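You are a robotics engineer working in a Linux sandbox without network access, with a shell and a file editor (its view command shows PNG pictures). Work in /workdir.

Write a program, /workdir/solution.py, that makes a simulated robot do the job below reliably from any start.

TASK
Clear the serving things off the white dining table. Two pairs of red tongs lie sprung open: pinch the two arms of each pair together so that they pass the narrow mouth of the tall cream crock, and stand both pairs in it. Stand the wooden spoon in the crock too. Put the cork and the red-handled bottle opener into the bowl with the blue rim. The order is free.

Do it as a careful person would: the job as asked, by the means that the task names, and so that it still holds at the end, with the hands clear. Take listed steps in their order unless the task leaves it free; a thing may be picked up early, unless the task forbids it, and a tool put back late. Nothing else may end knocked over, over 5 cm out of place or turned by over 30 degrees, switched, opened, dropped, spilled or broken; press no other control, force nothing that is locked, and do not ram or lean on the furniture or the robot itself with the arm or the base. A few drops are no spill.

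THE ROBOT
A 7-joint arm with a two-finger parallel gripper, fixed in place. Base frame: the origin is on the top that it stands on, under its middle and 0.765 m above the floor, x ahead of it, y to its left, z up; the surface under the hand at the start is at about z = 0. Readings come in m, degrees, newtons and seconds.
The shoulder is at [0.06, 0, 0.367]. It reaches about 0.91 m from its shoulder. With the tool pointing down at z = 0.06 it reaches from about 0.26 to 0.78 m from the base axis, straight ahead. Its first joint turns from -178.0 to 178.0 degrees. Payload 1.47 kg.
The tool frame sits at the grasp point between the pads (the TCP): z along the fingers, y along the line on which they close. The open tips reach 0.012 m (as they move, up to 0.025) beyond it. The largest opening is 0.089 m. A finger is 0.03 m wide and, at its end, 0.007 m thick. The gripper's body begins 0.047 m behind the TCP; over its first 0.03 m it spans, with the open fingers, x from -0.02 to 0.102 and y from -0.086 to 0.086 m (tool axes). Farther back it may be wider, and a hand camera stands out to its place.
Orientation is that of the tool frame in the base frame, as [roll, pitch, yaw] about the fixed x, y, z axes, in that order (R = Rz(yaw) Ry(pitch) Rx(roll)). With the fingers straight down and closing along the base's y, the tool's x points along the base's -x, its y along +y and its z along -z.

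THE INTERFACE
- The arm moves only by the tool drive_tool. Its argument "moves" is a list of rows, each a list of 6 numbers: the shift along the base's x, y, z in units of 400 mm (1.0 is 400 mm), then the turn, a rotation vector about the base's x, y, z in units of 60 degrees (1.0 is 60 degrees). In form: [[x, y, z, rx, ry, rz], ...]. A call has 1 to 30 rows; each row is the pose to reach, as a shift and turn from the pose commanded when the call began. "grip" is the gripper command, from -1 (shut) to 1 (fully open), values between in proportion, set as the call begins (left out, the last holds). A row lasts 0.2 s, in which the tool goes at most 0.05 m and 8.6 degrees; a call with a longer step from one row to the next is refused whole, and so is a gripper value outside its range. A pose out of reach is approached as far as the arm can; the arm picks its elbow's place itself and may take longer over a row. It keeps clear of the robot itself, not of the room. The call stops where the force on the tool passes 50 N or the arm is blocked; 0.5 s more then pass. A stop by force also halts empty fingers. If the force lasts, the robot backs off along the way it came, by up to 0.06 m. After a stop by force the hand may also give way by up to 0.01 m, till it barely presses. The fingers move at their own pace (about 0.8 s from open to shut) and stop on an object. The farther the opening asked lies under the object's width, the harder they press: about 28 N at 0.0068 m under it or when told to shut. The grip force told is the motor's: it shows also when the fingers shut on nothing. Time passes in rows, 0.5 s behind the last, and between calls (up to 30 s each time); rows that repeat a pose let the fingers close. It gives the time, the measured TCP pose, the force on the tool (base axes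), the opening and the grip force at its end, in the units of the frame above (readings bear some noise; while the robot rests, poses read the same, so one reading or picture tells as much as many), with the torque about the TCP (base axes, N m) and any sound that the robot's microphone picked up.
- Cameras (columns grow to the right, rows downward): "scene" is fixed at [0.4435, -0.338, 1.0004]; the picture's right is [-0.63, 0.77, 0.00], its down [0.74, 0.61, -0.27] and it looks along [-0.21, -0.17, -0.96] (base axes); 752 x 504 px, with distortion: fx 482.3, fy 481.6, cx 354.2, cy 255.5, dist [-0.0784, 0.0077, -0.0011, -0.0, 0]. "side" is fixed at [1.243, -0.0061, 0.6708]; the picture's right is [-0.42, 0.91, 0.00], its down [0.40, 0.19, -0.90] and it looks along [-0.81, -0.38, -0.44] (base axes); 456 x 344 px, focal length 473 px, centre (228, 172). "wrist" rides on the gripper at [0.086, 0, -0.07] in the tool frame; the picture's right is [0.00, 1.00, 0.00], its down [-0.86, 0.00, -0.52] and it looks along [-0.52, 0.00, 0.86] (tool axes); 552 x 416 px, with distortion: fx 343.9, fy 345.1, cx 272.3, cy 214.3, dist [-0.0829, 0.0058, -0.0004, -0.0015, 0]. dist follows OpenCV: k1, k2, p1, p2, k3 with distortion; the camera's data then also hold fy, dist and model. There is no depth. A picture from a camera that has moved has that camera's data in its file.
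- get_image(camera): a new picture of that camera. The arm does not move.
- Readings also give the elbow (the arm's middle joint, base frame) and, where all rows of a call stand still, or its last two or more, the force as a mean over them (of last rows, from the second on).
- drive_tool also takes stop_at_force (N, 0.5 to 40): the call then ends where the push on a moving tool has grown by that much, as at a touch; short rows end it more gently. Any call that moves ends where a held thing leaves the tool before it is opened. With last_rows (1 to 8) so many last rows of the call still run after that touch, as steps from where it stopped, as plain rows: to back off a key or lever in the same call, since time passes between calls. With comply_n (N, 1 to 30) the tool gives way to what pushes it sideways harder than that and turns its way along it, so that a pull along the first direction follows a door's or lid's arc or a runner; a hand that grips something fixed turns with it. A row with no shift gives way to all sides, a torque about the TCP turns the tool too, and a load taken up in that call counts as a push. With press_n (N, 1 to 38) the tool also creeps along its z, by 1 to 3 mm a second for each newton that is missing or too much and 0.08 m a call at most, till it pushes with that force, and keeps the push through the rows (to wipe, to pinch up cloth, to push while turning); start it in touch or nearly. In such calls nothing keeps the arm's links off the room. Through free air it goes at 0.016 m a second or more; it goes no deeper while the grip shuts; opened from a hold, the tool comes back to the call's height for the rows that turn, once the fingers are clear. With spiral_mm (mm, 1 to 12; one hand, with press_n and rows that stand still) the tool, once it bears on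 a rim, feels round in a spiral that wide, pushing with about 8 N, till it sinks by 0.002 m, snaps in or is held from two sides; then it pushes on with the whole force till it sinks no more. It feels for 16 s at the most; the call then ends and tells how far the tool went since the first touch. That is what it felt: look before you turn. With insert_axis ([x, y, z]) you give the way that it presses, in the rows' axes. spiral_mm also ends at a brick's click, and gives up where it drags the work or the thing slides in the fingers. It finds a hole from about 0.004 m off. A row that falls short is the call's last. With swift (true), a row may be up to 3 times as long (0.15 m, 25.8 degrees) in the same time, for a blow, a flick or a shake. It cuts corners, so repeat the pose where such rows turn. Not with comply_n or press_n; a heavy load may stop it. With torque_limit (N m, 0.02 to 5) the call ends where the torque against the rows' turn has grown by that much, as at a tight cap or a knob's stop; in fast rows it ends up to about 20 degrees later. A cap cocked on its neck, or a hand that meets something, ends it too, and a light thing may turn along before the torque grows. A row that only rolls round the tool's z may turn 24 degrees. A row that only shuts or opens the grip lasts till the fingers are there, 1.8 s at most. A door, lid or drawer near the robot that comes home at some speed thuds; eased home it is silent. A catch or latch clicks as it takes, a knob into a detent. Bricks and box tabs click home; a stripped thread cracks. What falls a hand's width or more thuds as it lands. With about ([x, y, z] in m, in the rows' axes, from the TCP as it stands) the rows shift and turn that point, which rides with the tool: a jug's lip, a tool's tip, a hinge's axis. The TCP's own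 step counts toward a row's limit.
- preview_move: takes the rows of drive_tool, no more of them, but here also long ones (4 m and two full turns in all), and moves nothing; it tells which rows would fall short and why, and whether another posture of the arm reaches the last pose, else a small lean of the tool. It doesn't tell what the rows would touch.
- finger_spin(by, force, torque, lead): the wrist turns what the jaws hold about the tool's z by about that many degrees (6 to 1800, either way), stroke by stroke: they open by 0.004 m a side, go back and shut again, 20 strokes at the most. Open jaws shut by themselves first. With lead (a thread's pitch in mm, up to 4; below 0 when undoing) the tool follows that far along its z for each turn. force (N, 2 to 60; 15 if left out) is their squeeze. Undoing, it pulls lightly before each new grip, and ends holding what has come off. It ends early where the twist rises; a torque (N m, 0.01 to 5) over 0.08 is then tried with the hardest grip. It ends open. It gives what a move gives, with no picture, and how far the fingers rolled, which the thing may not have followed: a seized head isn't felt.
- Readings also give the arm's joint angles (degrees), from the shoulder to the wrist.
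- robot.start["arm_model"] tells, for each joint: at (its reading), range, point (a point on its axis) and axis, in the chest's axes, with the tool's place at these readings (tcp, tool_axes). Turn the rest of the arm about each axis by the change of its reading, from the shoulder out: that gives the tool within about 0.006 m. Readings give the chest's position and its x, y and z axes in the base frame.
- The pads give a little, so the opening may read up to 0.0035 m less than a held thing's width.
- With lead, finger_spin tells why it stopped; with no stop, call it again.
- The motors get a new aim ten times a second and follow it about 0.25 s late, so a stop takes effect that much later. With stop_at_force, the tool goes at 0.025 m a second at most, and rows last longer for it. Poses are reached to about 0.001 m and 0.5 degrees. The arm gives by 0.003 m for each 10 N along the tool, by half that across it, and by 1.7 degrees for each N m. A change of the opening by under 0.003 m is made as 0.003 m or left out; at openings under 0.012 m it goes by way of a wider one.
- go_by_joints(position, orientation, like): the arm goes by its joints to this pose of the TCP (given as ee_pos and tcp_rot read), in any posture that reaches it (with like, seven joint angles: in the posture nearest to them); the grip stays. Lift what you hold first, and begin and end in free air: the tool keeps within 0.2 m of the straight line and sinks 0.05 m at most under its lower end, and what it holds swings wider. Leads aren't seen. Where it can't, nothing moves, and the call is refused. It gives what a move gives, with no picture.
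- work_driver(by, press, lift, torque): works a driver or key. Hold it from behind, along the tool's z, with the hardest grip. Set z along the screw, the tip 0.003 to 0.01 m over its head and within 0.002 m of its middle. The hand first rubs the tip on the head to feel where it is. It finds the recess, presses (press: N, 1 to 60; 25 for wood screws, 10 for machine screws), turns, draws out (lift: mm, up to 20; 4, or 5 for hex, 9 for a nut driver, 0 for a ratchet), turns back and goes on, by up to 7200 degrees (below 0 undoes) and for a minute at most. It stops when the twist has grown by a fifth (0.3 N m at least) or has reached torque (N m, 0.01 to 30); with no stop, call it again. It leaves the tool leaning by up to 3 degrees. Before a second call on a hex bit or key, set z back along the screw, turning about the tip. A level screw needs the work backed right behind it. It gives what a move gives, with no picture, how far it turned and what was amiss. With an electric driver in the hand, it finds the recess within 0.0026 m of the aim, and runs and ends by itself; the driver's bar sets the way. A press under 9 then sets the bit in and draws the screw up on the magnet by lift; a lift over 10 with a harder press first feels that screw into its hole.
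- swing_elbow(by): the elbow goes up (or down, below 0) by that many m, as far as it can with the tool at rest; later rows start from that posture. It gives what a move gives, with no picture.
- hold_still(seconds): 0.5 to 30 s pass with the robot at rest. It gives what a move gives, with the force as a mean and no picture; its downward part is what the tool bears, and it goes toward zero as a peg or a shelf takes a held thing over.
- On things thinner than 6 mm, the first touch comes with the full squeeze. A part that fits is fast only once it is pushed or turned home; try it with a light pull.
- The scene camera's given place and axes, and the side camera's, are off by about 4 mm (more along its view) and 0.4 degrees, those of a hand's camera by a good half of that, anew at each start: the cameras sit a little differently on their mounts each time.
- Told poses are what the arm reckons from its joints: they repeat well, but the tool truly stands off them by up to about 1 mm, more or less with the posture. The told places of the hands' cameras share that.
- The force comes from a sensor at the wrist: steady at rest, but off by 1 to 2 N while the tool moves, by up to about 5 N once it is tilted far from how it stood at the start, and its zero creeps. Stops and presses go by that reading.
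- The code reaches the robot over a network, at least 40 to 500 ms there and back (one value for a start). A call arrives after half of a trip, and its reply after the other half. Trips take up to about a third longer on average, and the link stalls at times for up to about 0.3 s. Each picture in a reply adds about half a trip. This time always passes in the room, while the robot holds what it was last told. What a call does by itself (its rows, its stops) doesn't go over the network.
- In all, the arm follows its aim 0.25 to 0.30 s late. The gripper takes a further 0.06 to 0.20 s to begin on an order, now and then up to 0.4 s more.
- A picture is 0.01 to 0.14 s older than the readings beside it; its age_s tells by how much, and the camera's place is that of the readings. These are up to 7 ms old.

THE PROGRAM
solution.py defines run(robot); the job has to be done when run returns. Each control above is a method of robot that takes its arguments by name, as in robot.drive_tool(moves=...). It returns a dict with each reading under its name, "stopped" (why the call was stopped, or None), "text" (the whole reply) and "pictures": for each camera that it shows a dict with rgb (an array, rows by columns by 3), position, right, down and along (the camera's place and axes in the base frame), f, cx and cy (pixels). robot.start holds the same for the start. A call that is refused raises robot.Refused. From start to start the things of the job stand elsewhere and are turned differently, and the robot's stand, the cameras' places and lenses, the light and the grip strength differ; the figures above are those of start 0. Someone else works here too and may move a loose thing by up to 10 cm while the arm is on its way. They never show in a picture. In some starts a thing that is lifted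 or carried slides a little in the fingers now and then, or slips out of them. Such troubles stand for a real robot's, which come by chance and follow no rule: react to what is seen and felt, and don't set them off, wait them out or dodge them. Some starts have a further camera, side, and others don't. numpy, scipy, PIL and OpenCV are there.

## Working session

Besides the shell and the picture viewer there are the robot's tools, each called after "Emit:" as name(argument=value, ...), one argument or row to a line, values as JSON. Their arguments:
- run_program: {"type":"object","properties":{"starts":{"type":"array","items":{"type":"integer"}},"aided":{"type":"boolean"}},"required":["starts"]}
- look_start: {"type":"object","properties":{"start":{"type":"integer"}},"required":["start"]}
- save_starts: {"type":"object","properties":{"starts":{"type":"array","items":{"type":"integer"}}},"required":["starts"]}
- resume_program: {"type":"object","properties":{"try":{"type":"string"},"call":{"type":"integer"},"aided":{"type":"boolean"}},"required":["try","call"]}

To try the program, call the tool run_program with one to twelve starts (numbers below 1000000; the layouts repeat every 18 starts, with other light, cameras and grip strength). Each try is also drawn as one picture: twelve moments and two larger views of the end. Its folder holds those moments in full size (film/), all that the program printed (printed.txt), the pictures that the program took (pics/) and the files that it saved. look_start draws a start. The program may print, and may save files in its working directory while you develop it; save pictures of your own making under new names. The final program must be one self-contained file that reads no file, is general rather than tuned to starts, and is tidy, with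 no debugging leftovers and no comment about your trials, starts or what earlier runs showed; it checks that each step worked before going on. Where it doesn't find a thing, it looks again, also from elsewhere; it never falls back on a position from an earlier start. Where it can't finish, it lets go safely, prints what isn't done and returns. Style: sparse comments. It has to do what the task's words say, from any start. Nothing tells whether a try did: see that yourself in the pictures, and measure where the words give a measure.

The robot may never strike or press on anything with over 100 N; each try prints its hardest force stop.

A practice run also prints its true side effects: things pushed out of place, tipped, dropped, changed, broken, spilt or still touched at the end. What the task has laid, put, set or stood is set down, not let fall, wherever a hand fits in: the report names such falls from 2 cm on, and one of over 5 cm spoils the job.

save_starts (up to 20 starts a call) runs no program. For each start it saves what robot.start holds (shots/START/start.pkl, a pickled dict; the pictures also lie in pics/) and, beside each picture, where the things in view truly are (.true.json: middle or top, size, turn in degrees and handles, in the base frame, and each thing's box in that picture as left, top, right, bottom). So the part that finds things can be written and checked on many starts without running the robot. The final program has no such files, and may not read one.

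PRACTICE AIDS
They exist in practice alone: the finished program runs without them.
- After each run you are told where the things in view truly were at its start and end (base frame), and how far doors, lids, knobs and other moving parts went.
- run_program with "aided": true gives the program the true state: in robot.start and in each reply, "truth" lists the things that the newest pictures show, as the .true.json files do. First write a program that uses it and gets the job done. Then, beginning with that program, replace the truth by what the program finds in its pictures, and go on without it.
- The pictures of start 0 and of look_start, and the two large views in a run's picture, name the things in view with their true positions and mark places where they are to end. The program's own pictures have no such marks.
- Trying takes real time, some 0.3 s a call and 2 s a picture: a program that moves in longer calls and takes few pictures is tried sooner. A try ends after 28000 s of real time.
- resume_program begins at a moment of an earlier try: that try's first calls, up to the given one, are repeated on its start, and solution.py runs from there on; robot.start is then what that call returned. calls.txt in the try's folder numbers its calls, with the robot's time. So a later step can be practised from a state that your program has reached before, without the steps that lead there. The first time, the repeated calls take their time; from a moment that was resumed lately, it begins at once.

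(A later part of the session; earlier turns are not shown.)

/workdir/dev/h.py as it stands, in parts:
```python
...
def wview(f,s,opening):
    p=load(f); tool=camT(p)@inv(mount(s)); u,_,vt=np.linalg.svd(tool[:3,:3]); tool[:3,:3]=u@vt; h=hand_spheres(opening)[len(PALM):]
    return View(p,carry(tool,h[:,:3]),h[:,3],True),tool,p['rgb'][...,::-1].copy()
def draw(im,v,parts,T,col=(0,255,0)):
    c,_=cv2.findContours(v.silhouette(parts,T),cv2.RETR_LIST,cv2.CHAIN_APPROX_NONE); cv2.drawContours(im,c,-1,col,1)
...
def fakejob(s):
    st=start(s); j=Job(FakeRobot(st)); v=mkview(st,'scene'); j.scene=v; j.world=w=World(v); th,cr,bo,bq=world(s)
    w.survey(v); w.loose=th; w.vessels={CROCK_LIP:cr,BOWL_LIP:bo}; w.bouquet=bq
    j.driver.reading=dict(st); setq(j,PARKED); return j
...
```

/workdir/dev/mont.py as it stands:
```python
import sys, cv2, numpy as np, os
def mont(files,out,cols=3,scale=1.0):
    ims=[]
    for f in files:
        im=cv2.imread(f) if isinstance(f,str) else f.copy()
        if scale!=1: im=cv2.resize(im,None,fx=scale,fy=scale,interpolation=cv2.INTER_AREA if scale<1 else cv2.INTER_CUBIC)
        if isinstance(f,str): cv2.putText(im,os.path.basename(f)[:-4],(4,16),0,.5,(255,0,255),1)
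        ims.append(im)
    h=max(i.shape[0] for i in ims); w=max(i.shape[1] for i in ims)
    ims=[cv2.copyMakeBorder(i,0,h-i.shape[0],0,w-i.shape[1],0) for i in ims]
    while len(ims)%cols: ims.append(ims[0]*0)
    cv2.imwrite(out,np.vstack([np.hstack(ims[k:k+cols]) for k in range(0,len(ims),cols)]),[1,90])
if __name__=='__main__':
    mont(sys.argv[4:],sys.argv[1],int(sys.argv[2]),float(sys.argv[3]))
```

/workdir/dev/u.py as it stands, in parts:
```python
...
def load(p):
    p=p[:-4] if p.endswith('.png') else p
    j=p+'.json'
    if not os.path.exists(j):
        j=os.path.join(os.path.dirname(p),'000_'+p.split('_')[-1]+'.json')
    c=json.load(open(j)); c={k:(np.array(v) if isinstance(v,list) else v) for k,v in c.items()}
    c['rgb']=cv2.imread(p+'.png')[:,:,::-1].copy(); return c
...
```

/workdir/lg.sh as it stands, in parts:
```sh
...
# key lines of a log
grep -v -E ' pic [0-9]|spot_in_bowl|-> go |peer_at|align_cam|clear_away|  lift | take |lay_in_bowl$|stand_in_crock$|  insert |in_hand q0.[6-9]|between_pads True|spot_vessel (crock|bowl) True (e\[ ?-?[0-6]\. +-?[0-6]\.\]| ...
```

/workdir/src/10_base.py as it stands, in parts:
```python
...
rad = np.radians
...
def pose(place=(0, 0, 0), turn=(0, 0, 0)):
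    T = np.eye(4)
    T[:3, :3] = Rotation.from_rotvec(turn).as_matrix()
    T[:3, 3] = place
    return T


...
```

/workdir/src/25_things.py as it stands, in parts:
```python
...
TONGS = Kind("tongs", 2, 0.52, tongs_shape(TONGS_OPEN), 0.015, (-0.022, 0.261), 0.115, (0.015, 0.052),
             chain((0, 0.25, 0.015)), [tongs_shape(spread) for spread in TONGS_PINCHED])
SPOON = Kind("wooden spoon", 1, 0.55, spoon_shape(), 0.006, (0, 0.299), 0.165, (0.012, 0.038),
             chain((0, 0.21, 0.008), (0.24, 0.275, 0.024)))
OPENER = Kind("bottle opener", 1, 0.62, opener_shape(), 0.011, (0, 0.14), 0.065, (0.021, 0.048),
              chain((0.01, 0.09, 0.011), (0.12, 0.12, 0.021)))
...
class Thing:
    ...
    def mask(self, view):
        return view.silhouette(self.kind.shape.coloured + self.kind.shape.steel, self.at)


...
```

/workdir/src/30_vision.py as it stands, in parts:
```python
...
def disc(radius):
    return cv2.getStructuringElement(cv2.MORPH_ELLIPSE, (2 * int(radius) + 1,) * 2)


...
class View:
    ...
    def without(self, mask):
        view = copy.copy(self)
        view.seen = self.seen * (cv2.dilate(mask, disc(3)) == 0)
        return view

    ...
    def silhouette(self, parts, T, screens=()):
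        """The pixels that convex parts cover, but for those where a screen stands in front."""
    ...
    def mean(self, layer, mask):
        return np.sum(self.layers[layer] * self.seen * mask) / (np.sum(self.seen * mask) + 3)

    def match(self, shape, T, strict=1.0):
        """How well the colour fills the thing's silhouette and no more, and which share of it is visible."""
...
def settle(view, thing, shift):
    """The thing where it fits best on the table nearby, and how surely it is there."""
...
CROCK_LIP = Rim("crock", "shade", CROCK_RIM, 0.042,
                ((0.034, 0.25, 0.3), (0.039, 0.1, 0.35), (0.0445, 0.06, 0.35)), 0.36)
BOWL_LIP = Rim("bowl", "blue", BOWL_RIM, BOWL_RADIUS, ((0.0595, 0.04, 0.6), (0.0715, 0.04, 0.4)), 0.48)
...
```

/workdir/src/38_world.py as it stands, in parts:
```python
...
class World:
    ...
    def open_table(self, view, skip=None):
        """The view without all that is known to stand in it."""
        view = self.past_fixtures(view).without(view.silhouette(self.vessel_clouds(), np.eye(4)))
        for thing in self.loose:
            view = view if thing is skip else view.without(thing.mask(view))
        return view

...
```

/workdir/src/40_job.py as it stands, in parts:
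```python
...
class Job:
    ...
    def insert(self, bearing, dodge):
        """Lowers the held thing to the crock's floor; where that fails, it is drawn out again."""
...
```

```bash
cd /workdir; sed -n 320,613p src/40_job.py
```

```text
                continue
            self.move(track[:1], 0.06)
            if self.set_down(track[-1], 0.003) > leeway:
                cloud = carry(self.held_at(), kind.cloud)
                world.bumps.append(cloud[cloud[:, 2] < cloud[:, 2].min() + 0.005].mean(0) - (*world.bowl, 0))
            elif self.over_bowl():
                break
            self.move(track[:1], 0.06)
        else:
            raise Trouble("it could not be lowered into the bowl")
        self.release(self.driver.opening + BOWL_RELEASE)
        self.move(track[:1], 0.05)
        if not world.spot_in_bowl(self.wrist_view(), kind):
            raise Trouble("it does not show in the bowl")

    def over_bowl(self):
        """Whether the bowl is still under the hand, as far as the hand's camera can tell from here."""
        view = self.wrist_view()
        xy, score, visible = find_rim(view, BOWL_LIP, self.world.bowl, 0.02)
        if score < 0.3 and (view.place[2] < BOWL_RIM + 0.04 or visible < 0.2):
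            return view.mean("blue", view.silhouette([BOWL + (*self.world.bowl, 0)], np.eye(4))) > 0.02
        return score > 0.3 and norm(xy - self.world.bowl) < 0.012

    def slot(self, kind):
        return SPOON_SLOT if kind is SPOON else TONGS_SLOTS[TONGS in self.world.stood]

    def plan_crock(self, kind, grip):
        world = self.world
        if CROCK_LIP not in world.vessels:
            raise NoWay("the crock was not found")
        room = world.room(emptied=CROCK_LIP)
        outward = np.arctan2(*(world.crock - self.arm.shoulder[:2])[::-1])
        bearings = [(outward + rad(a), abs(a + 15) / 40) for a in range(-60, 61, 15)]
        if world.stood:
            bearings = [(self.bearing + rad(a), abs(a) / 5) for a in (0, -12, 12, -25, 25)]
        return self.choose(room, into_crock(kind, grip, world.crock, bearings, self.slot(kind)), hand_spheres(0.036),
                           lambda track: room.hand_gap(track[:3], carried(kind, grip)).min() > 0)

    def stand_in_crock(self):
        for dodge in DODGES:
            # How deep the thing sits in the fingers is known only roughly; the way down is felt.
            kind, grip = self.held
            track, q = possible(self.plan_crock, kind, grip) or self.plan_crock(kind, grip @ pose(0.014 * X))
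            bearing = np.arctan2(*(track[3] - track[2])[1::-1, 3])
            self.go(q)
            view = self.wrist_view()
            self.find_grip(view, True)
            if self.find_vessel(view, CROCK_LIP) < 0.025 and self.insert(bearing, dodge):
                break
        else:
            raise Trouble("it could not be lowered into the crock")
        self.release(self.driver.opening + 0.018)
        self.move([self.driver.tool @ pose(-0.1 * Z)], 0.05)

    def held_at(self):
        return self.driver.tool @ self.held.grip

    def clearance(self):
        """How high the held thing's tip is over the crock's floor."""
        return spot(self.held_at(), self.held.kind.tip * X)[2] - CROCK_FLOOR

    def insert(self, bearing, dodge):
        """Lowers the held thing to the crock's floor; where that fails, it is drawn out again."""
        kind, world = self.held.kind, self.world
        slot = self.slot(kind)
        entry = standing(kind, world.crock, bearing, np.add(slot.entry, dodge))

        def tool(at, length):
            return drawn_out(at, length) @ inv(self.held.grip)

        def reaches_floor():
            self.feel([tool(entry, HOVER), tool(entry, 0.035)], 0.025, 4.5)
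            for line in slot.leans if self.clearance() < 0.05 else ():
                self.feel([tool(standing(kind, world.crock, bearing, line), 0.035)], 0.02, 5)
                self.feel([tool(self.held_at(), -0.018 - self.clearance())], 0.012, 3)
                if self.clearance() < 0.011:
                    break
            return self.clearance() < 0.025 and inside_crock(self.wrist_view(), kind, world.crock, self.held_at())

        behind = -0.07 * heading(bearing)
        self.move([shifted(tool(entry, HOVER), behind)], 0.1)
        if not self.feel([tool(entry, HOVER)], 0.025, 4):
            self.find_grip(self.wrist_view(), False)
            self.bearing = self.bearing if world.stood else bearing
            world.stood.append(kind)
            if reaches_floor():
                return True
            self.move([tool(entry, max(self.clearance(), 0.04)), tool(entry, HOVER)], 0.05)
            world.stood.pop()
        self.move([shifted(tool(entry, HOVER), behind)], 0.06)
        return False

    def lay_on_table(self):
        """Lays the held thing on a free place, turned so that it can be taken well."""
        kind, grip = self.held
        world, room = self.world, self.world.room()
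        opening = grip_opening(kind, grip)
        points = self.table_points()
        points = points[world.on_table(points[:, :2], 0.07) & (np.abs(norm(points, axis=1) - 0.55) < 0.2)][::2]
        ways = []
        for point, turn in itertools.product(points, rad(np.arange(-180, 180, 20))):
            at = pose(point, turn * Z) @ self.rest
            spheres = carry(at, kind.spheres[:, :3])
            spare = min(room.tree.query(spheres)[0].min(), room.distance(spheres).min(), 0.09)
            if spare > 0.045 and world.on_table(spheres[:, :2], 0.035).all():
                wrist = point if kind in FOR_BOWL else spot(at, -0.08 * X)
                price = 6 * max(abs(norm(wrist[:2]) - 0.48) - 0.08, 0) - 12 * spare
                price += 0.15 * abs(turn) + norm(point - self.driver.tool[:3, 3])
                ways += [(track_to(raised(at, gap) @ inv(grip), 0.08 * Z), price + 30 * gap) for gap in (0.002, 0.012)]
        ways = gather(ways)

        def retakable(track):
            return possible(self.plan_grip, Thing(kind, track[-1] @ grip), True)

        try:
            track, q = self.choose(room, ways, gripping(opening), retakable)
        except NoWay:
            track, q = self.choose(room, ways, gripping(opening))
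        self.go(q)
        self.set_down(track[-1], 0.015)
        self.release(opening)
        self.move(track[:1], 0.05)

    # ------------------------------------------------------------ making room

    def slides(self, crock, shift):
        """Whether the crock's way over the table is free."""
        room, foot = self.world.room(CROCK_LIP), CROCK[CROCK[:, 2] < 0.07]
        way = np.concatenate([foot + (*xy, 0) for xy in np.linspace(crock, crock + shift, 6)[1:]])
        return (min(room.tree.query(way)[0].min(), room.distance(way).min()) > 0.008
                and self.world.on_table(crock + shift, 0.08))

    def plan_draw(self, crock, shift):
        tracks, prices = on_rim(crock, unit(np.r_[shift, 0]))
        tracks = np.concatenate([tracks, shifted(tracks, np.r_[shift, 0])[:, ::-1]], 1)
        return self.choose(self.world.room(CROCK_LIP), Ways(tracks, prices), hand_spheres(RIM_OPENING))

    def way_aside(self, thing):
        """Where to draw the empty crock, so that the hand gets at a thing behind it."""
        world, options = self.world, []
        if world.stood or CROCK_LIP not in world.vessels:
            raise NoWay("the hand cannot get at it")
        crock, ways = world.crock, grips(thing, False)
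        for a, length in itertools.product(rad(np.arange(0, 360, 15)), (0.04, 0.06, 0.08, 0.1)):
            shift = length * heading(a)[:2]
            if self.slides(crock, shift):
                with world.crock_at(crock + shift):
                    best, prices = self.planner.shortlist(world.room(thing), ways, gripping(thing.kind.span), 12)
                options += [(prices[best].mean() - 0.1 * len(best) + 5 * length, *shift)] if len(best) else []
        for _, *shift in sorted(options)[:12]:
            shift = np.array(shift)
            with world.crock_at(crock + shift):
                helps = possible(self.plan_grip, thing, False)
            if helps and possible(self.plan_draw, crock, shift) and possible(self.plan_draw, crock + shift, -shift):
                return shift
        raise NoWay("the hand cannot get at it")

    def draw_crock(self, shift):
        world, driver = self.world, self.driver
        planned = world.crock
        track, q = self.plan_draw(planned, shift)
        self.go(q)
        driver.grip(RIM_OPENING)
        if self.find_vessel(self.wrist_view(), CROCK_LIP) > 0.015:
            raise Trouble("the crock is not where it was")
        track = shifted(track, np.r_[world.crock - planned, 0])
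        self.move(track[:1], 0.05)
        self.move(track[1:3], 0.025, 4)
        driver.grip(0)
        pinched = 0.005 < driver.opening < 0.016
        if pinched:
            self.feel([raised(T, 0.003) for T in track[2:4]], 0.025, 20)
            self.move([raised(driver.tool, -0.003)], 0.02)
            gone = (driver.tool - track[2])[:2, 3]
            world.vessels[CROCK_LIP], self.drawn = world.crock + gone, self.drawn + gone
        driver.grip(RIM_OPENING)
        self.move([raised(driver.tool, 0.06)], 0.05)
        if not pinched:
            raise Trouble("the fingers did not close on the crock's wall")

    def put_crock_back(self):
        ways = [share * spot(pose(turn=rad(a) * Z), np.r_[-self.drawn, 0])[:2]
                for share, a in itertools.product((1, 0.8, 0.6), (0, 12, -12))]
        for shift in ways:
            if self.slides(self.world.crock, shift) and possible(self.plan_draw, self.world.crock, shift):
                return self.draw_crock(shift)
        raise NoWay("there is no way to put it back")

    # ------------------------------------------------------------ the whole

    def look_for(self, kind):
        """Looks for a thing that the scene camera does not show on the table."""
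        world = self.world

        def spotted(view):
            thing = world.spot_thing(view, kind, world.chart)
            if thing:
                world.note(thing)
            return thing is not None

        if kind in FOR_BOWL and BOWL_LIP in world.vessels:
            if world.spot_in_bowl(self.peer_at(np.r_[world.bowl, 0.03], (0.3, 0.4)), kind):
                return
        world.mistakes = [mistake for mistake in world.mistakes if mistake[0] is not kind]
        if not self.sweep(spotted):
            raise NoWay("it was not found")

    def plan_any(self, things):
        """One of the things, whether it can go straight to its place, and how to take it."""
        kind = things[0].kind
        finals = (False,) if kind is self.behind_crock and kind not in FOR_BOWL else (True, False)
        for final, thing in itertools.product(finals, things):
            plan = possible(self.plan_grip, thing, final)
            if plan:
                return thing, final, *plan
        return None

    def clear_away(self, kind, turn):
        world = self.world
        if not world.lying(kind):
            self.look_for(kind)
        things = world.lying(kind)[::(-1) ** turn]
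        if not things:
            return
        plan = self.plan_any(things) if world.unplaced(kind) else None
        if plan is None:
            thing = self.refind(self.peer_at(things[0].middle, (0.3, 0.4, 0.5)), things[0])
            plan = self.plan_any([thing])
            if plan is None:
                self.draw_crock(self.way_aside(thing))
                self.behind_crock = kind
                return
        self.take(*plan)
        self.behind_crock = None
        if not plan[1]:
            self.lay_on_table()
        elif kind in FOR_BOWL:
            self.lay_in_bowl()
        else:
            self.stand_in_crock()

    def recover(self):
        """Ends with an empty hand in free air."""
        for tries_left in (3, 2, 1, 0):
            self.held = self.held if self.holding() else None
            self.withdraw()
            if not self.held:
                return
            if tries_left:
                with contextlib.suppress(Trouble, self.robot.Refused):
                    self.lay_on_table()
        self.driver.through([raised(self.driver.tool, -0.6)], 0.025, 3)
        self.release(self.driver.opening + 0.02)
        self.withdraw()

    def undone(self):
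        world = self.world
        kinds = [kind for kind in ORDER if not world or world.unplaced(kind) or world.lying(kind)]
        return kinds + [CROCK_LIP] * bool(norm(self.drawn) > 0.025)

    def next_due(self, setbacks):
        due = [item for item in self.undone() if setbacks[item] < PATIENCE]
        item = min(due, key=lambda item: setbacks[item] // 4, default=None)
        return CROCK_LIP if CROCK_LIP in due and item is not self.behind_crock else item

    def run(self):
        self.move([raised(self.driver.tool, CLEAR_HEIGHT - self.driver.tool[2, 3])])
        self.world = World(self.scene_view())
        setbacks = collections.Counter()
        for _ in range(40):
            item = None
            try:
                self.take_stock()
                item = self.next_due(setbacks)
                if item is None:
                    return
                if item is CROCK_LIP:
                    self.put_crock_back()
                else:
                    self.clear_away(item, setbacks[item])
            except (Trouble, self.robot.Refused) as trouble:
                print(f"{item.name if item else 'looking round'}: {trouble}")
                setbacks[item] += 2 if isinstance(trouble, NoWay) else 1
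                self.recover()


def run(robot):
    job = Job(robot)
    try:
        job.run()
    except (Trouble, robot.Refused) as trouble:
        print(f"Stopped: {trouble}")
    left = ["putting the crock back" if item is CROCK_LIP else item.name for item in job.undone()]
    print("Not done: " + ", ".join(left) if left else "All done.")
```

```bash
cd /workdir; cat dev/h.py dev/log.py dev/common.py dev/p.py /tmp/sub.py; ls runs | tail -25
```

```text
"""Dev harness: loads the modules and the saved pictures."""
import sys,glob,json,pickle,os,time
sys.path.insert(0,'/workdir/dev')
from mont import mont
from u import load
for f in sorted(glob.glob('/workdir/src/*.py')): exec(compile(open(f).read(),f,'exec'))
exec(open('/workdir/dev/common.py').read())
np.set_printoptions(precision=4,suppress=True,linewidth=170)
STARTS=[s for s in range(18) if s!=9]
def start(s): return pickle.load(open(f'/workdir/shots/{s}/start.pkl','rb'))
def truth(s):
    out=[]
    for c in ('scene','side','wrist'):
        p=f'/workdir/shots/{s}/pics/000_{c}.true.json'
        if os.path.exists(p):
            j=json.load(open(p)); j=j if isinstance(j,list) else j.get('things',j)
            for t in j:
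                key=lambda t:(t['name'],tuple(t.get('centre',t.get('top',[0]))))
                if key(t) not in map(key,out): out.append(t)
    return out
def world(s):
    tr=truth(s); N={t['name']:t for t in tr}
    things=[x for x in map(from_truth,[t for t in tr if 'yaw' in t and 'tilt' in t]) if x]
    crock=np.array(N['crock']['top'][:2] if 'crock' in N else N['utensil crock']['centre'][:2]); bowl=np.array(N['breakfast bowl']['centre'][:2])
    bq=bowl+(np.array([-.191,.446]) if s!=3 else pose(turn=rad(45)*Z)[:2,:2]@[-.191,.446])
    return things,crock,bowl,bq
def mkview(st,cam,arm=None):
    arm=arm or Arm(st); c,r,_=arm.spheres(arm.frames(rad(st['joint angles'])),hand_spheres(st['grip_width']))
    if cam=='wrist': c,r=c[len(LINKS)+len(PALM):],r[len(LINKS)+len(PALM):]
    else: c=np.r_[c,[(.06,0,z) for z in (.13,.19,.25)]]; r=np.r_[r,[.07]*3]
    return View(st['pictures'][cam],c,r,cam=='wrist')
def camT(p):
    C=np.eye(4); C[:3]=np.c_[p['right'],p['down'],p['along'],p['position']]; return C
def mount(s):
    st=start(s%18); tool=pose(st['ee_pos'],Rotation.from_euler('xyz',st['tcp_rot'],degrees=True).as_rotvec()); return inv(tool)@camT(st['pictures']['wrist'])
def wview(f,s,opening):
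    p=load(f); tool=camT(p)@inv(mount(s)); u,_,vt=np.linalg.svd(tool[:3,:3]); tool[:3,:3]=u@vt; h=hand_spheres(opening)[len(PALM):]
    return View(p,carry(tool,h[:,:3]),h[:,3],True),tool,p['rgb'][...,::-1].copy()
def draw(im,v,parts,T,col=(0,255,0)):
    c,_=cv2.findContours(v.silhouette(parts,T),cv2.RETR_LIST,cv2.CHAIN_APPROX_NONE); cv2.drawContours(im,c,-1,col,1)
def zoom(im,v,shape,T,box,z,col=(0,255,0)):
    x0,y0,x1,y1=box; im=cv2.resize(im[y0:y1,x0:x1],None,fx=z,fy=z,interpolation=cv2.INTER_CUBIC)
    P,N=v.outline(shape,T)
    for p,n in zip(v.pixels(carry(T,P))[1:],N[1:]):
        c=(p-(x0,y0)+.5)*z-.5; t=np.array([-n[1],n[0]])/2*z; cv2.line(im,tuple(np.round(c-t).astype(int)),tuple(np.round(c+t).astype(int)),col,1)
    return im
class FakeRobot:
    class Refused(Exception): pass
    def __init__(s,st): s.start=st
def fakejob(s):
    st=start(s); j=Job(FakeRobot(st)); v=mkview(st,'scene'); j.scene=v; j.world=w=World(v); th,cr,bo,bq=world(s)
    w.survey(v); w.loose=th; w.vessels={CROCK_LIP:cr,BOWL_LIP:bo}; w.bouquet=bq
    j.driver.reading=dict(st); setq(j,PARKED); return j
def setq(j,q):
    T=j.arm.tool_at(q); j.driver.reading.update({'joint angles':np.degrees(q),'ee_pos':T[:3,3],'tcp_rot':Rotation.from_matrix(T[:3,:3]).as_euler('xyz',degrees=True)})


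# ---- development logging
import time as _time, traceback as _tb, faulthandler as _fh, resource as _rs
_run = run; VERBOSE=False
def run(robot):
    np.set_printoptions(precision=4,suppress=True,linewidth=200)
    f=open('log.txt','w'); S=dict(depth=0,pic=0,truth=[],job=None,call=0); dumps={}
    def L(*a):
        j=S['job']; t=j.driver.reading.get('time',0) if j else 0
        print(f'{t:6.1f} c{S["call"]:<3d}'+' '*S['depth'],*a,file=f,flush=True)
    def ts(t):
        a=t.at; return f'{t.kind.name[:5]}@{t.middle.round(4)} yaw{np.degrees(np.arctan2(a[1,0],a[0,0])):.1f} el{np.degrees(np.arcsin(np.clip(a[2,0],-1,1))):.1f}'
    def true(kind,near):
        c=[x for x in (from_truth(t) for t in S['truth'] if 'yaw' in t and 'tilt' in t) if x and x.kind is kind]
        return min(c,key=lambda x:norm(x.middle-near)) if c else None
    def err(t):
        x=true(t.kind,t.middle)
        if x is None: return ''
        d=(t.middle-x.middle)*1e3; return f' e({d[0]:.0f},{d[1]:.0f},{np.degrees(np.cross(x.at[:3,0],t.at[:3,0])[2]):.0f}d)'
    def gs(h):
        if not h: return 'None'
        g=h.grip; return f'st{inv(g)[:3,3].round(4)} ax{g[:3,0].round(3)}'
    def fmt(a):
        if isinstance(a,Thing): return ts(a)
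        if isinstance(a,(Kind,Rim)): return a.name
        if isinstance(a,(bool,int,str,np.bool_)) or a is None: return str(a)
        if isinstance(a,float): return f'{a:.4f}'
        if isinstance(a,np.ndarray) and a.size<=3: return str(a)
        return '.'
    class R:
        Refused=robot.Refused; start=robot.start
        def __getattr__(s,n):
            def call(**k):
                S['call']+=1; dt=_time.process_time()-S.get('t',0)
                if dt>8: L('SLOW',round(dt),'rssMB',_rs.getrusage(0).ru_maxrss//1024)
                _fh.cancel_dump_traceback_later()
                try: r=getattr(robot,n)(**k)
                except robot.Refused as e: L('REFUSED',n,str(e)[:150]); raise
                S['t']=_time.process_time(); _fh.dump_traceback_later(60,repeat=True,file=f)
                if n=='get_image':
                    S['pic']+=1; S['truth']=r.get('truth',[]); L('pic',S['pic'],k['camera'])
                elif r.get('stopped') or 'grip' in k or r.get('sound'): L(n,'grip' if 'grip' in k else '',(r.get('stopped') or '')[:40],r.get('sound') or '','p',np.array(r['ee_pos']),'w',r['grip_width'],'F',r['force'])
                return r
            return call
    def wrap(cls,name,after=None,quiet=False):
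        old=getattr(cls,name)
        def new(self,*a,**k):
            if not quiet: L(name,*map(fmt,a))
            S['depth']+=1; t0=_time.process_time()
            try: r=old(self,*a,**k)
            except Trouble as e: L('!!',name,type(e).__name__,e); raise
            finally: S['depth']-=1
            if after and (txt:=after(self,r,*a)) is not None: L('->',name,txt,f'cpu{_time.process_time()-t0:.0f}' if _time.process_time()-t0>2 else '')
            return r
        setattr(cls,name,new)
    def wrapf(name,after):
        old=globals()[name]
        def new(*a):
            r=old(*a); L(name,after(r,*a)); return r
        globals()[name]=new
    def vt(n):
        t=[t for t in S['truth'] if n in t['name']]; return np.array(t[0].get('centre',t[0].get('top'))[:2]) if t else None
    for n in 'take lift lay_in_bowl stand_in_crock lay_on_table draw_crock put_crock_back recover withdraw sweep peer_at clear_away look_for'.split(): wrap(Job,n)
    wrap(Job,'insert',lambda j,r,*a:f'{r} clr {j.clearance():.4f}')
    wrap(Job,'set_down',lambda j,r,*a:f'{r:.4f} F{j.driver.force}',True)
    wrap(Job,'align_cameras',lambda j,r:j.scene_shift)
    wrap(Job,'way_aside',lambda j,r,*a:r)
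    wrap(Job,'go',lambda j,r,q:f'{np.degrees(q).round()} off{np.degrees(j.driver.joints-q).round()}',True)
    def sw(d,r,a,b,*_):
        dev=d.arm.apart(b,d.joints)
        return f'{np.degrees(b).round()} off{np.degrees(d.joints-b).round()} dev{dev:.3f}' if dev>.02 or VERBOSE else None
    wrap(Driver,'swing',sw,True)
    wrap(Job,'refind',lambda j,r,*a:ts(r)+err(r),True)
    def raw(j):
        at=j.driver.tool@j.held.grip; m=spot(at,.13*X); c=[t for t in S['truth'] if t['name']==j.held.kind.name and norm(np.array(t['centre'])-m)<.06]
        if c: print(json.dumps(dict(at=at.tolist(),tool=j.driver.tool.tolist(),t=c[0],pic=S['pic'])),file=G,flush=True)
        return ''
    import json; G=open('held.txt','w')
    wrap(Job,'find_grip',lambda j,r,*a:gs(j.held)+raw(j),True)
    wrap(World,'spot_vessel',lambda w,r,v,rim,*_:f'{rim.name} {r} '+(f'e{((w.vessels[rim]-vt(rim.name))*1e3).round()}' if rim in w.vessels and vt(rim.name) is not None else str(w.vessels.get(rim))),True)
    wrap(World,'spot_in_bowl',lambda w,r,v,k:f'{k.name} {r}',True)
    wrap(World,'survey',lambda w,r,v:f'lost {[x.name for x in r]} stood {[k.name for k in w.stood]} laid {[k.name for k in w.laid]} clutter {len(w.clutter)}'+''.join(f' | {t.kind.name[:3]}'+err(t) for t in w.loose),True)
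    wrapf('between_pads',lambda r,a,c,t,p:str(r)+err(t))
    wrapf('inside_crock',lambda r,*a:str(r))
    wrapf('in_hand',lambda r,*a:f'q{r[1]:.2f}')
    _fr=find_rim
    def fr(view,rim,middle,reach,allowed=None):
        r=_fr(view,rim,middle,reach,allowed)
        if allowed is None: L('find_rim',rim.name,r[0]-middle,f'{r[1]:.2f} vis{r[2]:.2f}')
        return r
    globals()['find_rim']=fr
    oi=Job.__init__
    def init(j,r): oi(j,r); S['job']=j
    Job.__init__=init
    if 'prepare' in globals(): prepare()
    try: _run(R())
    except Exception: L(_tb.format_exc()); raise
    _fh.cancel_dump_traceback_later(); L('END cpu',_time.process_time(),'rssMB',_rs.getrusage(0).ru_maxrss//1024); json.dump(S['truth'],open('end.json','w'))


def from_truth(t):
    c=np.array(t.get('centre',t.get('top'))); a=rad(t['yaw']); n=t['name']; P=lambda z: pose((c[0],c[1],z),a*Z)
    if n=='tongs': return Thing(TONGS,P(c[2])@pose(turn=-rad(t['tilt'])*Y)@pose((-.1305,-.0148,0)))
    if n=='wooden spoon': return Thing(SPOON,P(.006)@pose((-.1495,0,0)))
    if n=='bottle opener': return Thing(OPENER,P(.011)@pose((-.07,0,0)))
    if n=='wine cork': return Thing(CORK,frame(c,Z,X))
"""python3 dev/p.py run cols scale picnumbers... -> v/p.jpg"""
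import sys,glob
sys.path.insert(0,'/workdir/dev')
from mont import mont
run=glob.glob(f'/workdir/runs/{sys.argv[1]}')[0]
fs=[f for f in sorted(glob.glob(run+'/pics/*.png'),key=lambda f:int(f.split('/')[-1].split('_')[0])) if '/000_' not in f]
mont([fs[int(n)-1 if int(n)>0 else int(n)] for n in sys.argv[4:]],'/workdir/v/p.jpg',int(sys.argv[2]),float(sys.argv[3]))
def sub(p,a,b):
    p='/workdir/src/'+p; s=open(p).read(); assert s.count(a)==1,(p,a,s.count(a)); open(p,'w').write(s.replace(a,b))
def between(p,a,b,new):
    p='/workdir/src/'+p; s=open(p).read(); assert s.count(a)==1,(a,s.count(a)); i=s.index(a); j=s.index(b,i); open(p,'w').write(s[:i]+new+s[j:])
025_start213
025_start216
025_start217
025_start221
025_start223
025_start224
025_start226
025_start228
025_start233
026_start201
026_start204
026_start213
026_start217
026_start221
026_start226
027_start109
027_start111
027_start113
027_start115
027_start116
027_start118
027_start120
027_start121
027_start123
027_start125
```

```bash
cd /workdir; for s in 115 120; do echo == $s; cat runs/027_start$s/printed.txt | head -40; grep -E 'pic [0-9]|refind|look_for|survey|DROP|!!' runs/027_start$s/log.txt | sed 's/  */ /g' | cut -c1-150 | grep -B3 -A1 -E '!! refind' | head -40; done
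```

```text
== 115
DROP bottle opener [ 0.12 -0.68  0.13]
bottle opener: it slipped out of the fingers
bottle opener: it is not where it was seen
bottle opener: it is not where it was seen
bottle opener: it is not where it was seen
DROP cork [ 0.38 -0.49  0.13]
cork: it slipped out of the fingers
DROP wooden spoon [ 0.38 -0.58  0.25]
wooden spoon: it slipped out of the fingers
DROP tongs [ 0.33 -0.44  0.38]
tongs: it slipped out of the fingers
tongs: it is not where it was seen
tongs: it is not where it was seen
tongs: it is not where it was seen
bottle opener: it is not where it was seen
bottle opener: it is not where it was seen
bottle opener: it is not where it was seen
bottle opener: it is not where it was seen
tongs: it is not where it was seen
tongs: it is not where it was seen
tongs: it is not where it was seen
tongs: it is not where it was seen
bottle opener: it is not where it was seen
tongs: it is not where it was seen
Not done: bottle opener, tongs
 83.7 c40 pic 8 scene
 83.7 c40 -> survey lost [] stood [] laid [] clutter 258 | ton e(-6,-5,0d) | ton e(-5,-5,0d) | woo e(-2,-4,0d) | bot e(-1,-3,-2d) | cor e(-2,-2,0d) cp
 100.4 c47 pic 9 wrist
 100.4 c47 !! refind Trouble it is not where it was seen
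 100.4 c47 !! take Trouble it is not where it was seen
--
 135.3 c65 pic 13 wrist
 135.3 c65 -> refind bottl@[ 0.1063 -0.7331 0.011 ] yaw-164.3 el0.0 e(-5,-3,4d) 
 145.8 c70 pic 14 wrist
 145.8 c70 !! refind Trouble it is not where it was seen
 145.8 c70 !! take Trouble it is not where it was seen
--
 177.8 c85 pic 18 wrist
 177.8 c85 -> refind bottl@[ 0.1043 -0.7331 0.011 ] yaw-165.2 el0.0 e(-7,-3,3d) 
 186.3 c89 pic 19 wrist
 186.3 c89 !! refind Trouble it is not where it was seen
 186.3 c89 !! take Trouble it is not where it was seen
--
 573.8 c249 pic 56 scene
 573.8 c249 -> survey lost [] stood ['wooden spoon', 'tongs'] laid ['cork'] clutter 223 | ton e(2,-5,1d) cpu3
 585.6 c254 pic 57 wrist
 585.6 c254 !! refind Trouble it is not where it was seen
 585.6 c254 !! take Trouble it is not where it was seen
--
 591.6 c256 pic 58 scene
 591.6 c256 -> survey lost [] stood ['wooden spoon', 'tongs'] laid ['cork'] clutter 330 | ton e(-21,-31,-11d) cpu3
 602.1 c261 pic 59 wrist
 602.1 c261 !! refind Trouble it is not where it was seen
 602.1 c261 !! take Trouble it is not where it was seen
--
 635.3 c278 pic 63 wrist
 640.7 c281 pic 64 wrist
 648.4 c284 pic 65 wrist
 648.4 c284 !! refind Trouble it is not where it was seen
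 648.4 c284 !! take Trouble it is not where it was seen
--
 666.3 c291 !! peer_at NoWay the arm cannot get there
 670.3 c294 pic 68 wrist
 684.3 c300 pic 69 wrist
 684.3 c300 !! refind Trouble it is not where it was seen
== 120
DROP bottle opener [ 0.13 -0.69  0.13]
bottle opener: it slipped out of the fingers
DROP cork [ 0.46 -0.54  0.13]
cork: it slipped out of the fingers
DROP wooden spoon [ 0.37 -0.53  0.29]
wooden spoon: it slipped out of the fingers
wooden spoon: it is not where it was seen
wooden spoon: it is not where it was seen
wooden spoon: it is not where it was seen
wooden spoon: the hand cannot get at it
wooden spoon: the hand cannot get at it
wooden spoon: the hand cannot get at it
Not done: wooden spoon
 269.5 c138 pic 30 scene
 269.5 c138 -> survey lost [] stood [] laid ['bottle opener', 'cork'] clutter 137 | ton e(-8,-5,-0d) | ton e(-8,-4,0d) | woo e(-5,0,0d) cpu3
 283.4 c145 pic 31 wrist
 283.4 c145 !! refind Trouble it is not where it was seen
 283.4 c145 !! take Trouble it is not where it was seen
--
 309.3 c157 pic 34 wrist
 315.0 c160 pic 35 wrist
 323.2 c166 pic 36 wrist
 323.2 c166 !! refind Trouble it is not where it was seen
 323.2 c166 !! take Trouble it is not where it was seen
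--
 348.9 c178 pic 39 wrist
 354.6 c181 pic 40 wrist
 362.1 c186 pic 41 wrist
 362.1 c186 !! refind Trouble it is not where it was seen
 362.1 c186 !! take Trouble it is not where it was seen
```

```bash
cd /workdir; python3 - <<'E'
import sys,glob
sys.path.insert(0,'dev')
from mont import mont
def P(run,n):
    fs=[f for f in sorted(glob.glob(f'runs/{run}/pics/*.png'),key=lambda f:int(f.split('/')[-1].split('_')[0])) if '/000_' not in f]
    return fs[n-1]
mont([P('027_start115',n) for n in (9,14,57,59)]+[P('027_start120',n) for n in (31,36)],'v/p.jpg',3,0.8)
print([P('027_start115',n) for n in (9,14,57,59)]+[P('027_start120',n) for n in (31,36)])
E
```

```text
['runs/027_start115/pics/060_wrist.png', 'runs/027_start115/pics/088_wrist.png', 'runs/027_start115/pics/294_wrist.png', 'runs/027_start115/pics/301_wrist.png', 'runs/027_start120/pics/172_wrist.png', 'runs/027_start120/pics/195_wrist.png']
```

View /workdir/v/p.jpg

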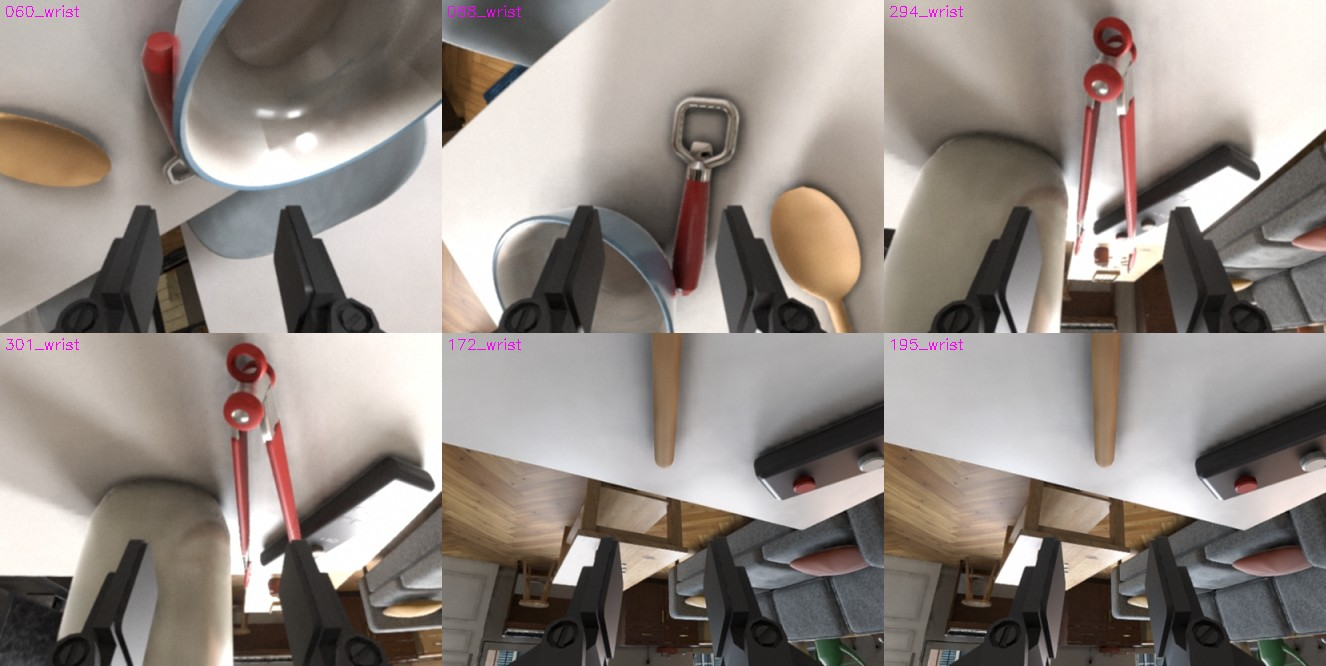

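```bash
cd /workdir; grep -E 'take |refind|clear_away|grip' runs/027_start115/log.txt | sed 's/  */ /g' | cut -c1-150 | grep -B3 '!! refind' | grep -v -E '^--' | head -24;  grep -E 'take |refind|clear_away|grip' runs/027_start120/log.txt | sed 's/  */ /g' | cut -c1-150 | grep -B3 '!! refind' | head -8; python3 - <<'E'
import json
for s in (115,120,116,118,125,111):
    print(s,[(t['name'],t.get('centre',t.get('top')),t.get('yaw'),t.get('tilt')) for t in json.load(open(f'/workdir/runs/027_start{s}/end.json')) if any(k in t['name'] for k in ('tongs','spoon','cork','opener','crock','bowl','remote'))])
E
```

```text
 83.7 c40 clear_away bottle opener 1
 83.7 c40 take bottl@[ 0.1096 -0.733 0.011 ] yaw-169.7 el0.0 True . .
 98.4 c46 drive_tool grip p [ 0.1475 -0.717 0.1076] w 0.0481 F [-0.7, 0.2, 0.1]
 100.4 c47 !! refind Trouble it is not where it was seen
 135.3 c65 -> refind bottl@[ 0.1063 -0.7331 0.011 ] yaw-164.3 el0.0 e(-5,-3,4d) 
 135.3 c65 take bottl@[ 0.1063 -0.7331 0.011 ] yaw-164.3 el0.0 True . .
 143.8 c69 drive_tool grip p [ 0.0932 -0.7282 0.1065] w 0.0476 F [-0.4, 0.4, 0.3]
 145.8 c70 !! refind Trouble it is not where it was seen
 177.8 c85 -> refind bottl@[ 0.1043 -0.7331 0.011 ] yaw-165.2 el0.0 e(-7,-3,3d) 
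 177.8 c85 take bottl@[ 0.1043 -0.7331 0.011 ] yaw-165.2 el0.0 True . .
 184.5 c88 drive_tool grip p [ 0.1009 -0.709 0.1033] w 0.0483 F [-0.6, 0.4, 0.2]
 186.3 c89 !! refind Trouble it is not where it was seen
 573.8 c249 clear_away tongs 1
 573.8 c249 take tongs@[ 0.5277 -0.5081 0.015 ] yaw-36.1 el0.0 True . .
 584.0 c253 drive_tool grip p [ 0.4534 -0.4534 0.1002] w 0.0524 F [0.0, 0.4, 0.0]
 585.6 c254 !! refind Trouble it is not where it was seen
 591.6 c256 clear_away tongs 2
 591.6 c256 take tongs@[ 0.5048 -0.5344 0.015 ] yaw-48.7 el0.0 True . .
 600.7 c260 drive_tool grip p [ 0.4441 -0.4656 0.0995] w 0.0524 F [-0.1, 0.6, 0.0]
 602.1 c261 !! refind Trouble it is not where it was seen
 639.3 c280 drive_tool grip p [ 0.42 -0.29 0.314] w 0.0888 F [-0.5, 0.1, 0.1]
 640.7 c281 take tongs@[ 0.5296 -0.5099 0.015 ] yaw-35.9 el0.0 True . .
 646.6 c283 drive_tool grip p [ 0.4548 -0.4562 0.0999] w 0.052 F [-0.2, 0.5, 0.2]
 648.4 c284 !! refind Trouble it is not where it was seen
 269.5 c138 clear_away wooden spoon 1
 269.5 c138 take woode@[ 0.4155 -0.5747 0.006 ] yaw160.4 el0.0 False . .
 281.0 c144 drive_tool grip p [ 0.5402 -0.6192 0.1004] w 0.0381 F [-0.5, 0.4, 0.7]
 283.4 c145 !! refind Trouble it is not where it was seen
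--
 313.7 c159 drive_tool grip p [ 0.4266 -0.3818 0.3139] w 0.0888 F [-0.7, 0.5, 0.4]
 315.0 c160 take woode@[ 0.4168 -0.5744 0.006 ] yaw160.6 el0.0 False . .
 321.4 c165 drive_tool grip p [ 0.5419 -0.6186 0.1001] w 0.0376 F [-0.4, 0.5, 1.0]
115 [('wine cork', [0.187, -0.77, 0.019], -13.0, 90), ('breakfast bowl', [0.184, -0.778, 0.033], 135.0, 0), ('bottle opener', [0.106, -0.731, 0.007], -168.0, 173), ('wooden spoon', [0.505, -0.58, 0.154], -99.0, 94), ('tongs', [0.46, -0.587, 0.141], 95.0, 81), ('tongs', [0.546, -0.5, 0.026], -37.0, 19)]
120 [('wine cork', [0.218, -0.781, 0.04], -146.0, 53), ('breakfast bowl', [0.231, -0.809, 0.033], 142.0, 0), ('bottle opener', [0.233, -0.833, 0.05], -81.0, 35), ('wooden spoon', [0.435, -0.58, 0.008], 160.0, 13), ('tongs', [0.337, -0.653, 0.141], 104.0, 81), ('tongs', [0.34, -0.623, 0.143], -109.0, 94)]
116 [('wine cork', [0.223, -0.784, 0.039], 10.0, 81), ('breakfast bowl', [0.219, -0.814, 0.033], 134.0, 0), ('bottle opener', [0.249, -0.805, 0.051], -144.0, 136), ('wooden spoon', [0.441, -0.604, 0.153], 162.0, 84), ('tongs', [0.319, -0.525, 0.008], 91.0, 90), ('tongs', [0.403, -0.604, 0.141], 93.0, 81)]
118 [('wine cork', [0.512, -0.446, 0.011], 20.0, 90), ('breakfast bowl', [0.148, -0.742, 0.033], 135.0, 0), ('bottle opener', [0.134, -0.761, 0.05], -136.0, 36), ('wooden spoon', [0.431, -0.607, 0.154], -125.0, 93), ('tongs', [0.39, -0.604, 0.14], 106.0, 84), ('tongs', [0.388, -0.584, 0.141], -46.0, 93)]
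125 [('wine cork', [0.203, -0.709, 0.012], 76.0, 90), ('breakfast bowl', [0.182, -0.781, 0.033], 136.0, 0), ('bottle opener', [0.178, -0.807, 0.045], -106.0, 151), ('wooden spoon', [0.412, -0.42, 0.008], -102.0, 0), ('tongs', [0.52, -0.671, 0.14], 108.0, 78), ('tongs', [0.517, -0.653, 0.141], 96.0, 84)]
111 [('wine cork', [0.655, -0.424, 0.032], 175.0, 24), ('breakfast bowl', [0.68, -0.42, 0.033], 180.0, 0), ('bottle opener', [0.689, -0.45, 0.047], -77.0, 150), ('wooden spoon', [0.73, -0.098, 0.153], -149.0, 85), ('tongs', [0.69, -0.111, 0.14], 58.0, 90), ('tongs', [0.553, -0.123, 0.135], -111.0, 90)]
```

```bash
cd /workdir; cat > /tmp/r1.py <<'E'
import sys; sys.path.insert(0,'/workdir/dev')
exec(open('/workdir/dev/h.py').read())
def P(run,n):
    fs=[f for f in sorted(glob.glob(f'/workdir/runs/{run}/pics/*.png'),key=lambda f:int(f.split('/')[-1].split('_')[0])) if '/000_' not in f]
    return fs[n-1]
def th(kind,m,yaw): return Thing(kind,pose(m,rad(yaw)*Z)@pose(-kind.balance*X))
cases=[(115,9,.048,th(OPENER,(.1096,-.733,.011),-169.7),(.184,-.778),(.485,-.58)),(115,14,.048,th(OPENER,(.1063,-.7331,.011),-164.3),(.184,-.778),(.485,-.58)),
(115,19,.048,th(OPENER,(.1043,-.7331,.011),-165),(.184,-.778),(.485,-.58)),
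(115,57,.052,th(TONGS,(.5277,-.5081,.015),-36.1),(.184,-.778),(.485,-.58)),(115,65,.052,th(TONGS,(.5296,-.5099,.015),-35.9),(.184,-.778),(.485,-.58)),(120,31,.038,th(SPOON,(.4155,-.5747,.006),160.4),(.231,-.809),(.35,-.63))]
ims=[]
for s,n,op,t,bo,cr in cases:
    j=fakejob(s%18); w=j.world; w.loose=[t]; w.vessels={CROCK_LIP:np.array(cr),BOWL_LIP:np.array(bo)}
    v,tool,im=wview(P(f'027_start{s}',n),s,op); ov=w.open_table(v,t)
    seen,q=settle(ov,t,.008)[:2]; kind=t.kind
    quality,visible=ov.match(kind.shape,seen.at); around=cv2.dilate(ov.silhouette(kind.shape.coloured,seen.at),disc(9)); plain=ov.without(seen.mask(ov)).mean('plain',around)
    print(s,n,kind.name,'q',round(q,2),'qual',round(quality,2),'vis',round(visible,2),'plain',round(plain,2),seen.middle-t.middle, 'raw',v.match(kind.shape,seen.at))
    im[ov.seen==0]//=2; draw(im,v,kind.shape.coloured,seen.at); ims.append(im)
cv2.imwrite('/workdir/v/p.jpg',cv2.resize(np.vstack([np.hstack(ims[:3]),np.hstack(ims[3:])]),None,fx=.8,fy=.8))
E
python3 /tmp/r1.py
```

```text
115 9 bottle opener q 0.47 qual 0.82 vis 0.4 plain 0.98 [0.0058 0.0053 0.    ] raw (np.float32(0.5163005), np.float32(1.0))
115 14 bottle opener q 0.6 qual 0.85 vis 1.0 plain 0.54 [0.0077 0.0042 0.    ] raw (np.float32(0.81560785), np.float32(1.0))
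115 19 bottle opener q 0.52 qual 0.88 vis 1.0 plain 0.44 [0.0073 0.003  0.    ] raw (np.float32(0.86881435), np.float32(1.0))
115 57 tongs q 0.48 qual 0.48 vis 1.0 plain 0.81 [-0.0023  0.0067  0.    ] raw (np.float32(0.48083174), np.float32(1.0))
115 65 tongs q 0.5 qual 0.5 vis 0.99 plain 0.84 [-0.0042  0.0083  0.    ] raw (np.float32(0.5006994), np.float32(1.0))
120 31 wooden spoon q 0.0 qual 0.0 vis 0.27 plain 0.0 [0. 0. 0.] raw (np.float32(0.0), np.float32(0.27272728))
```

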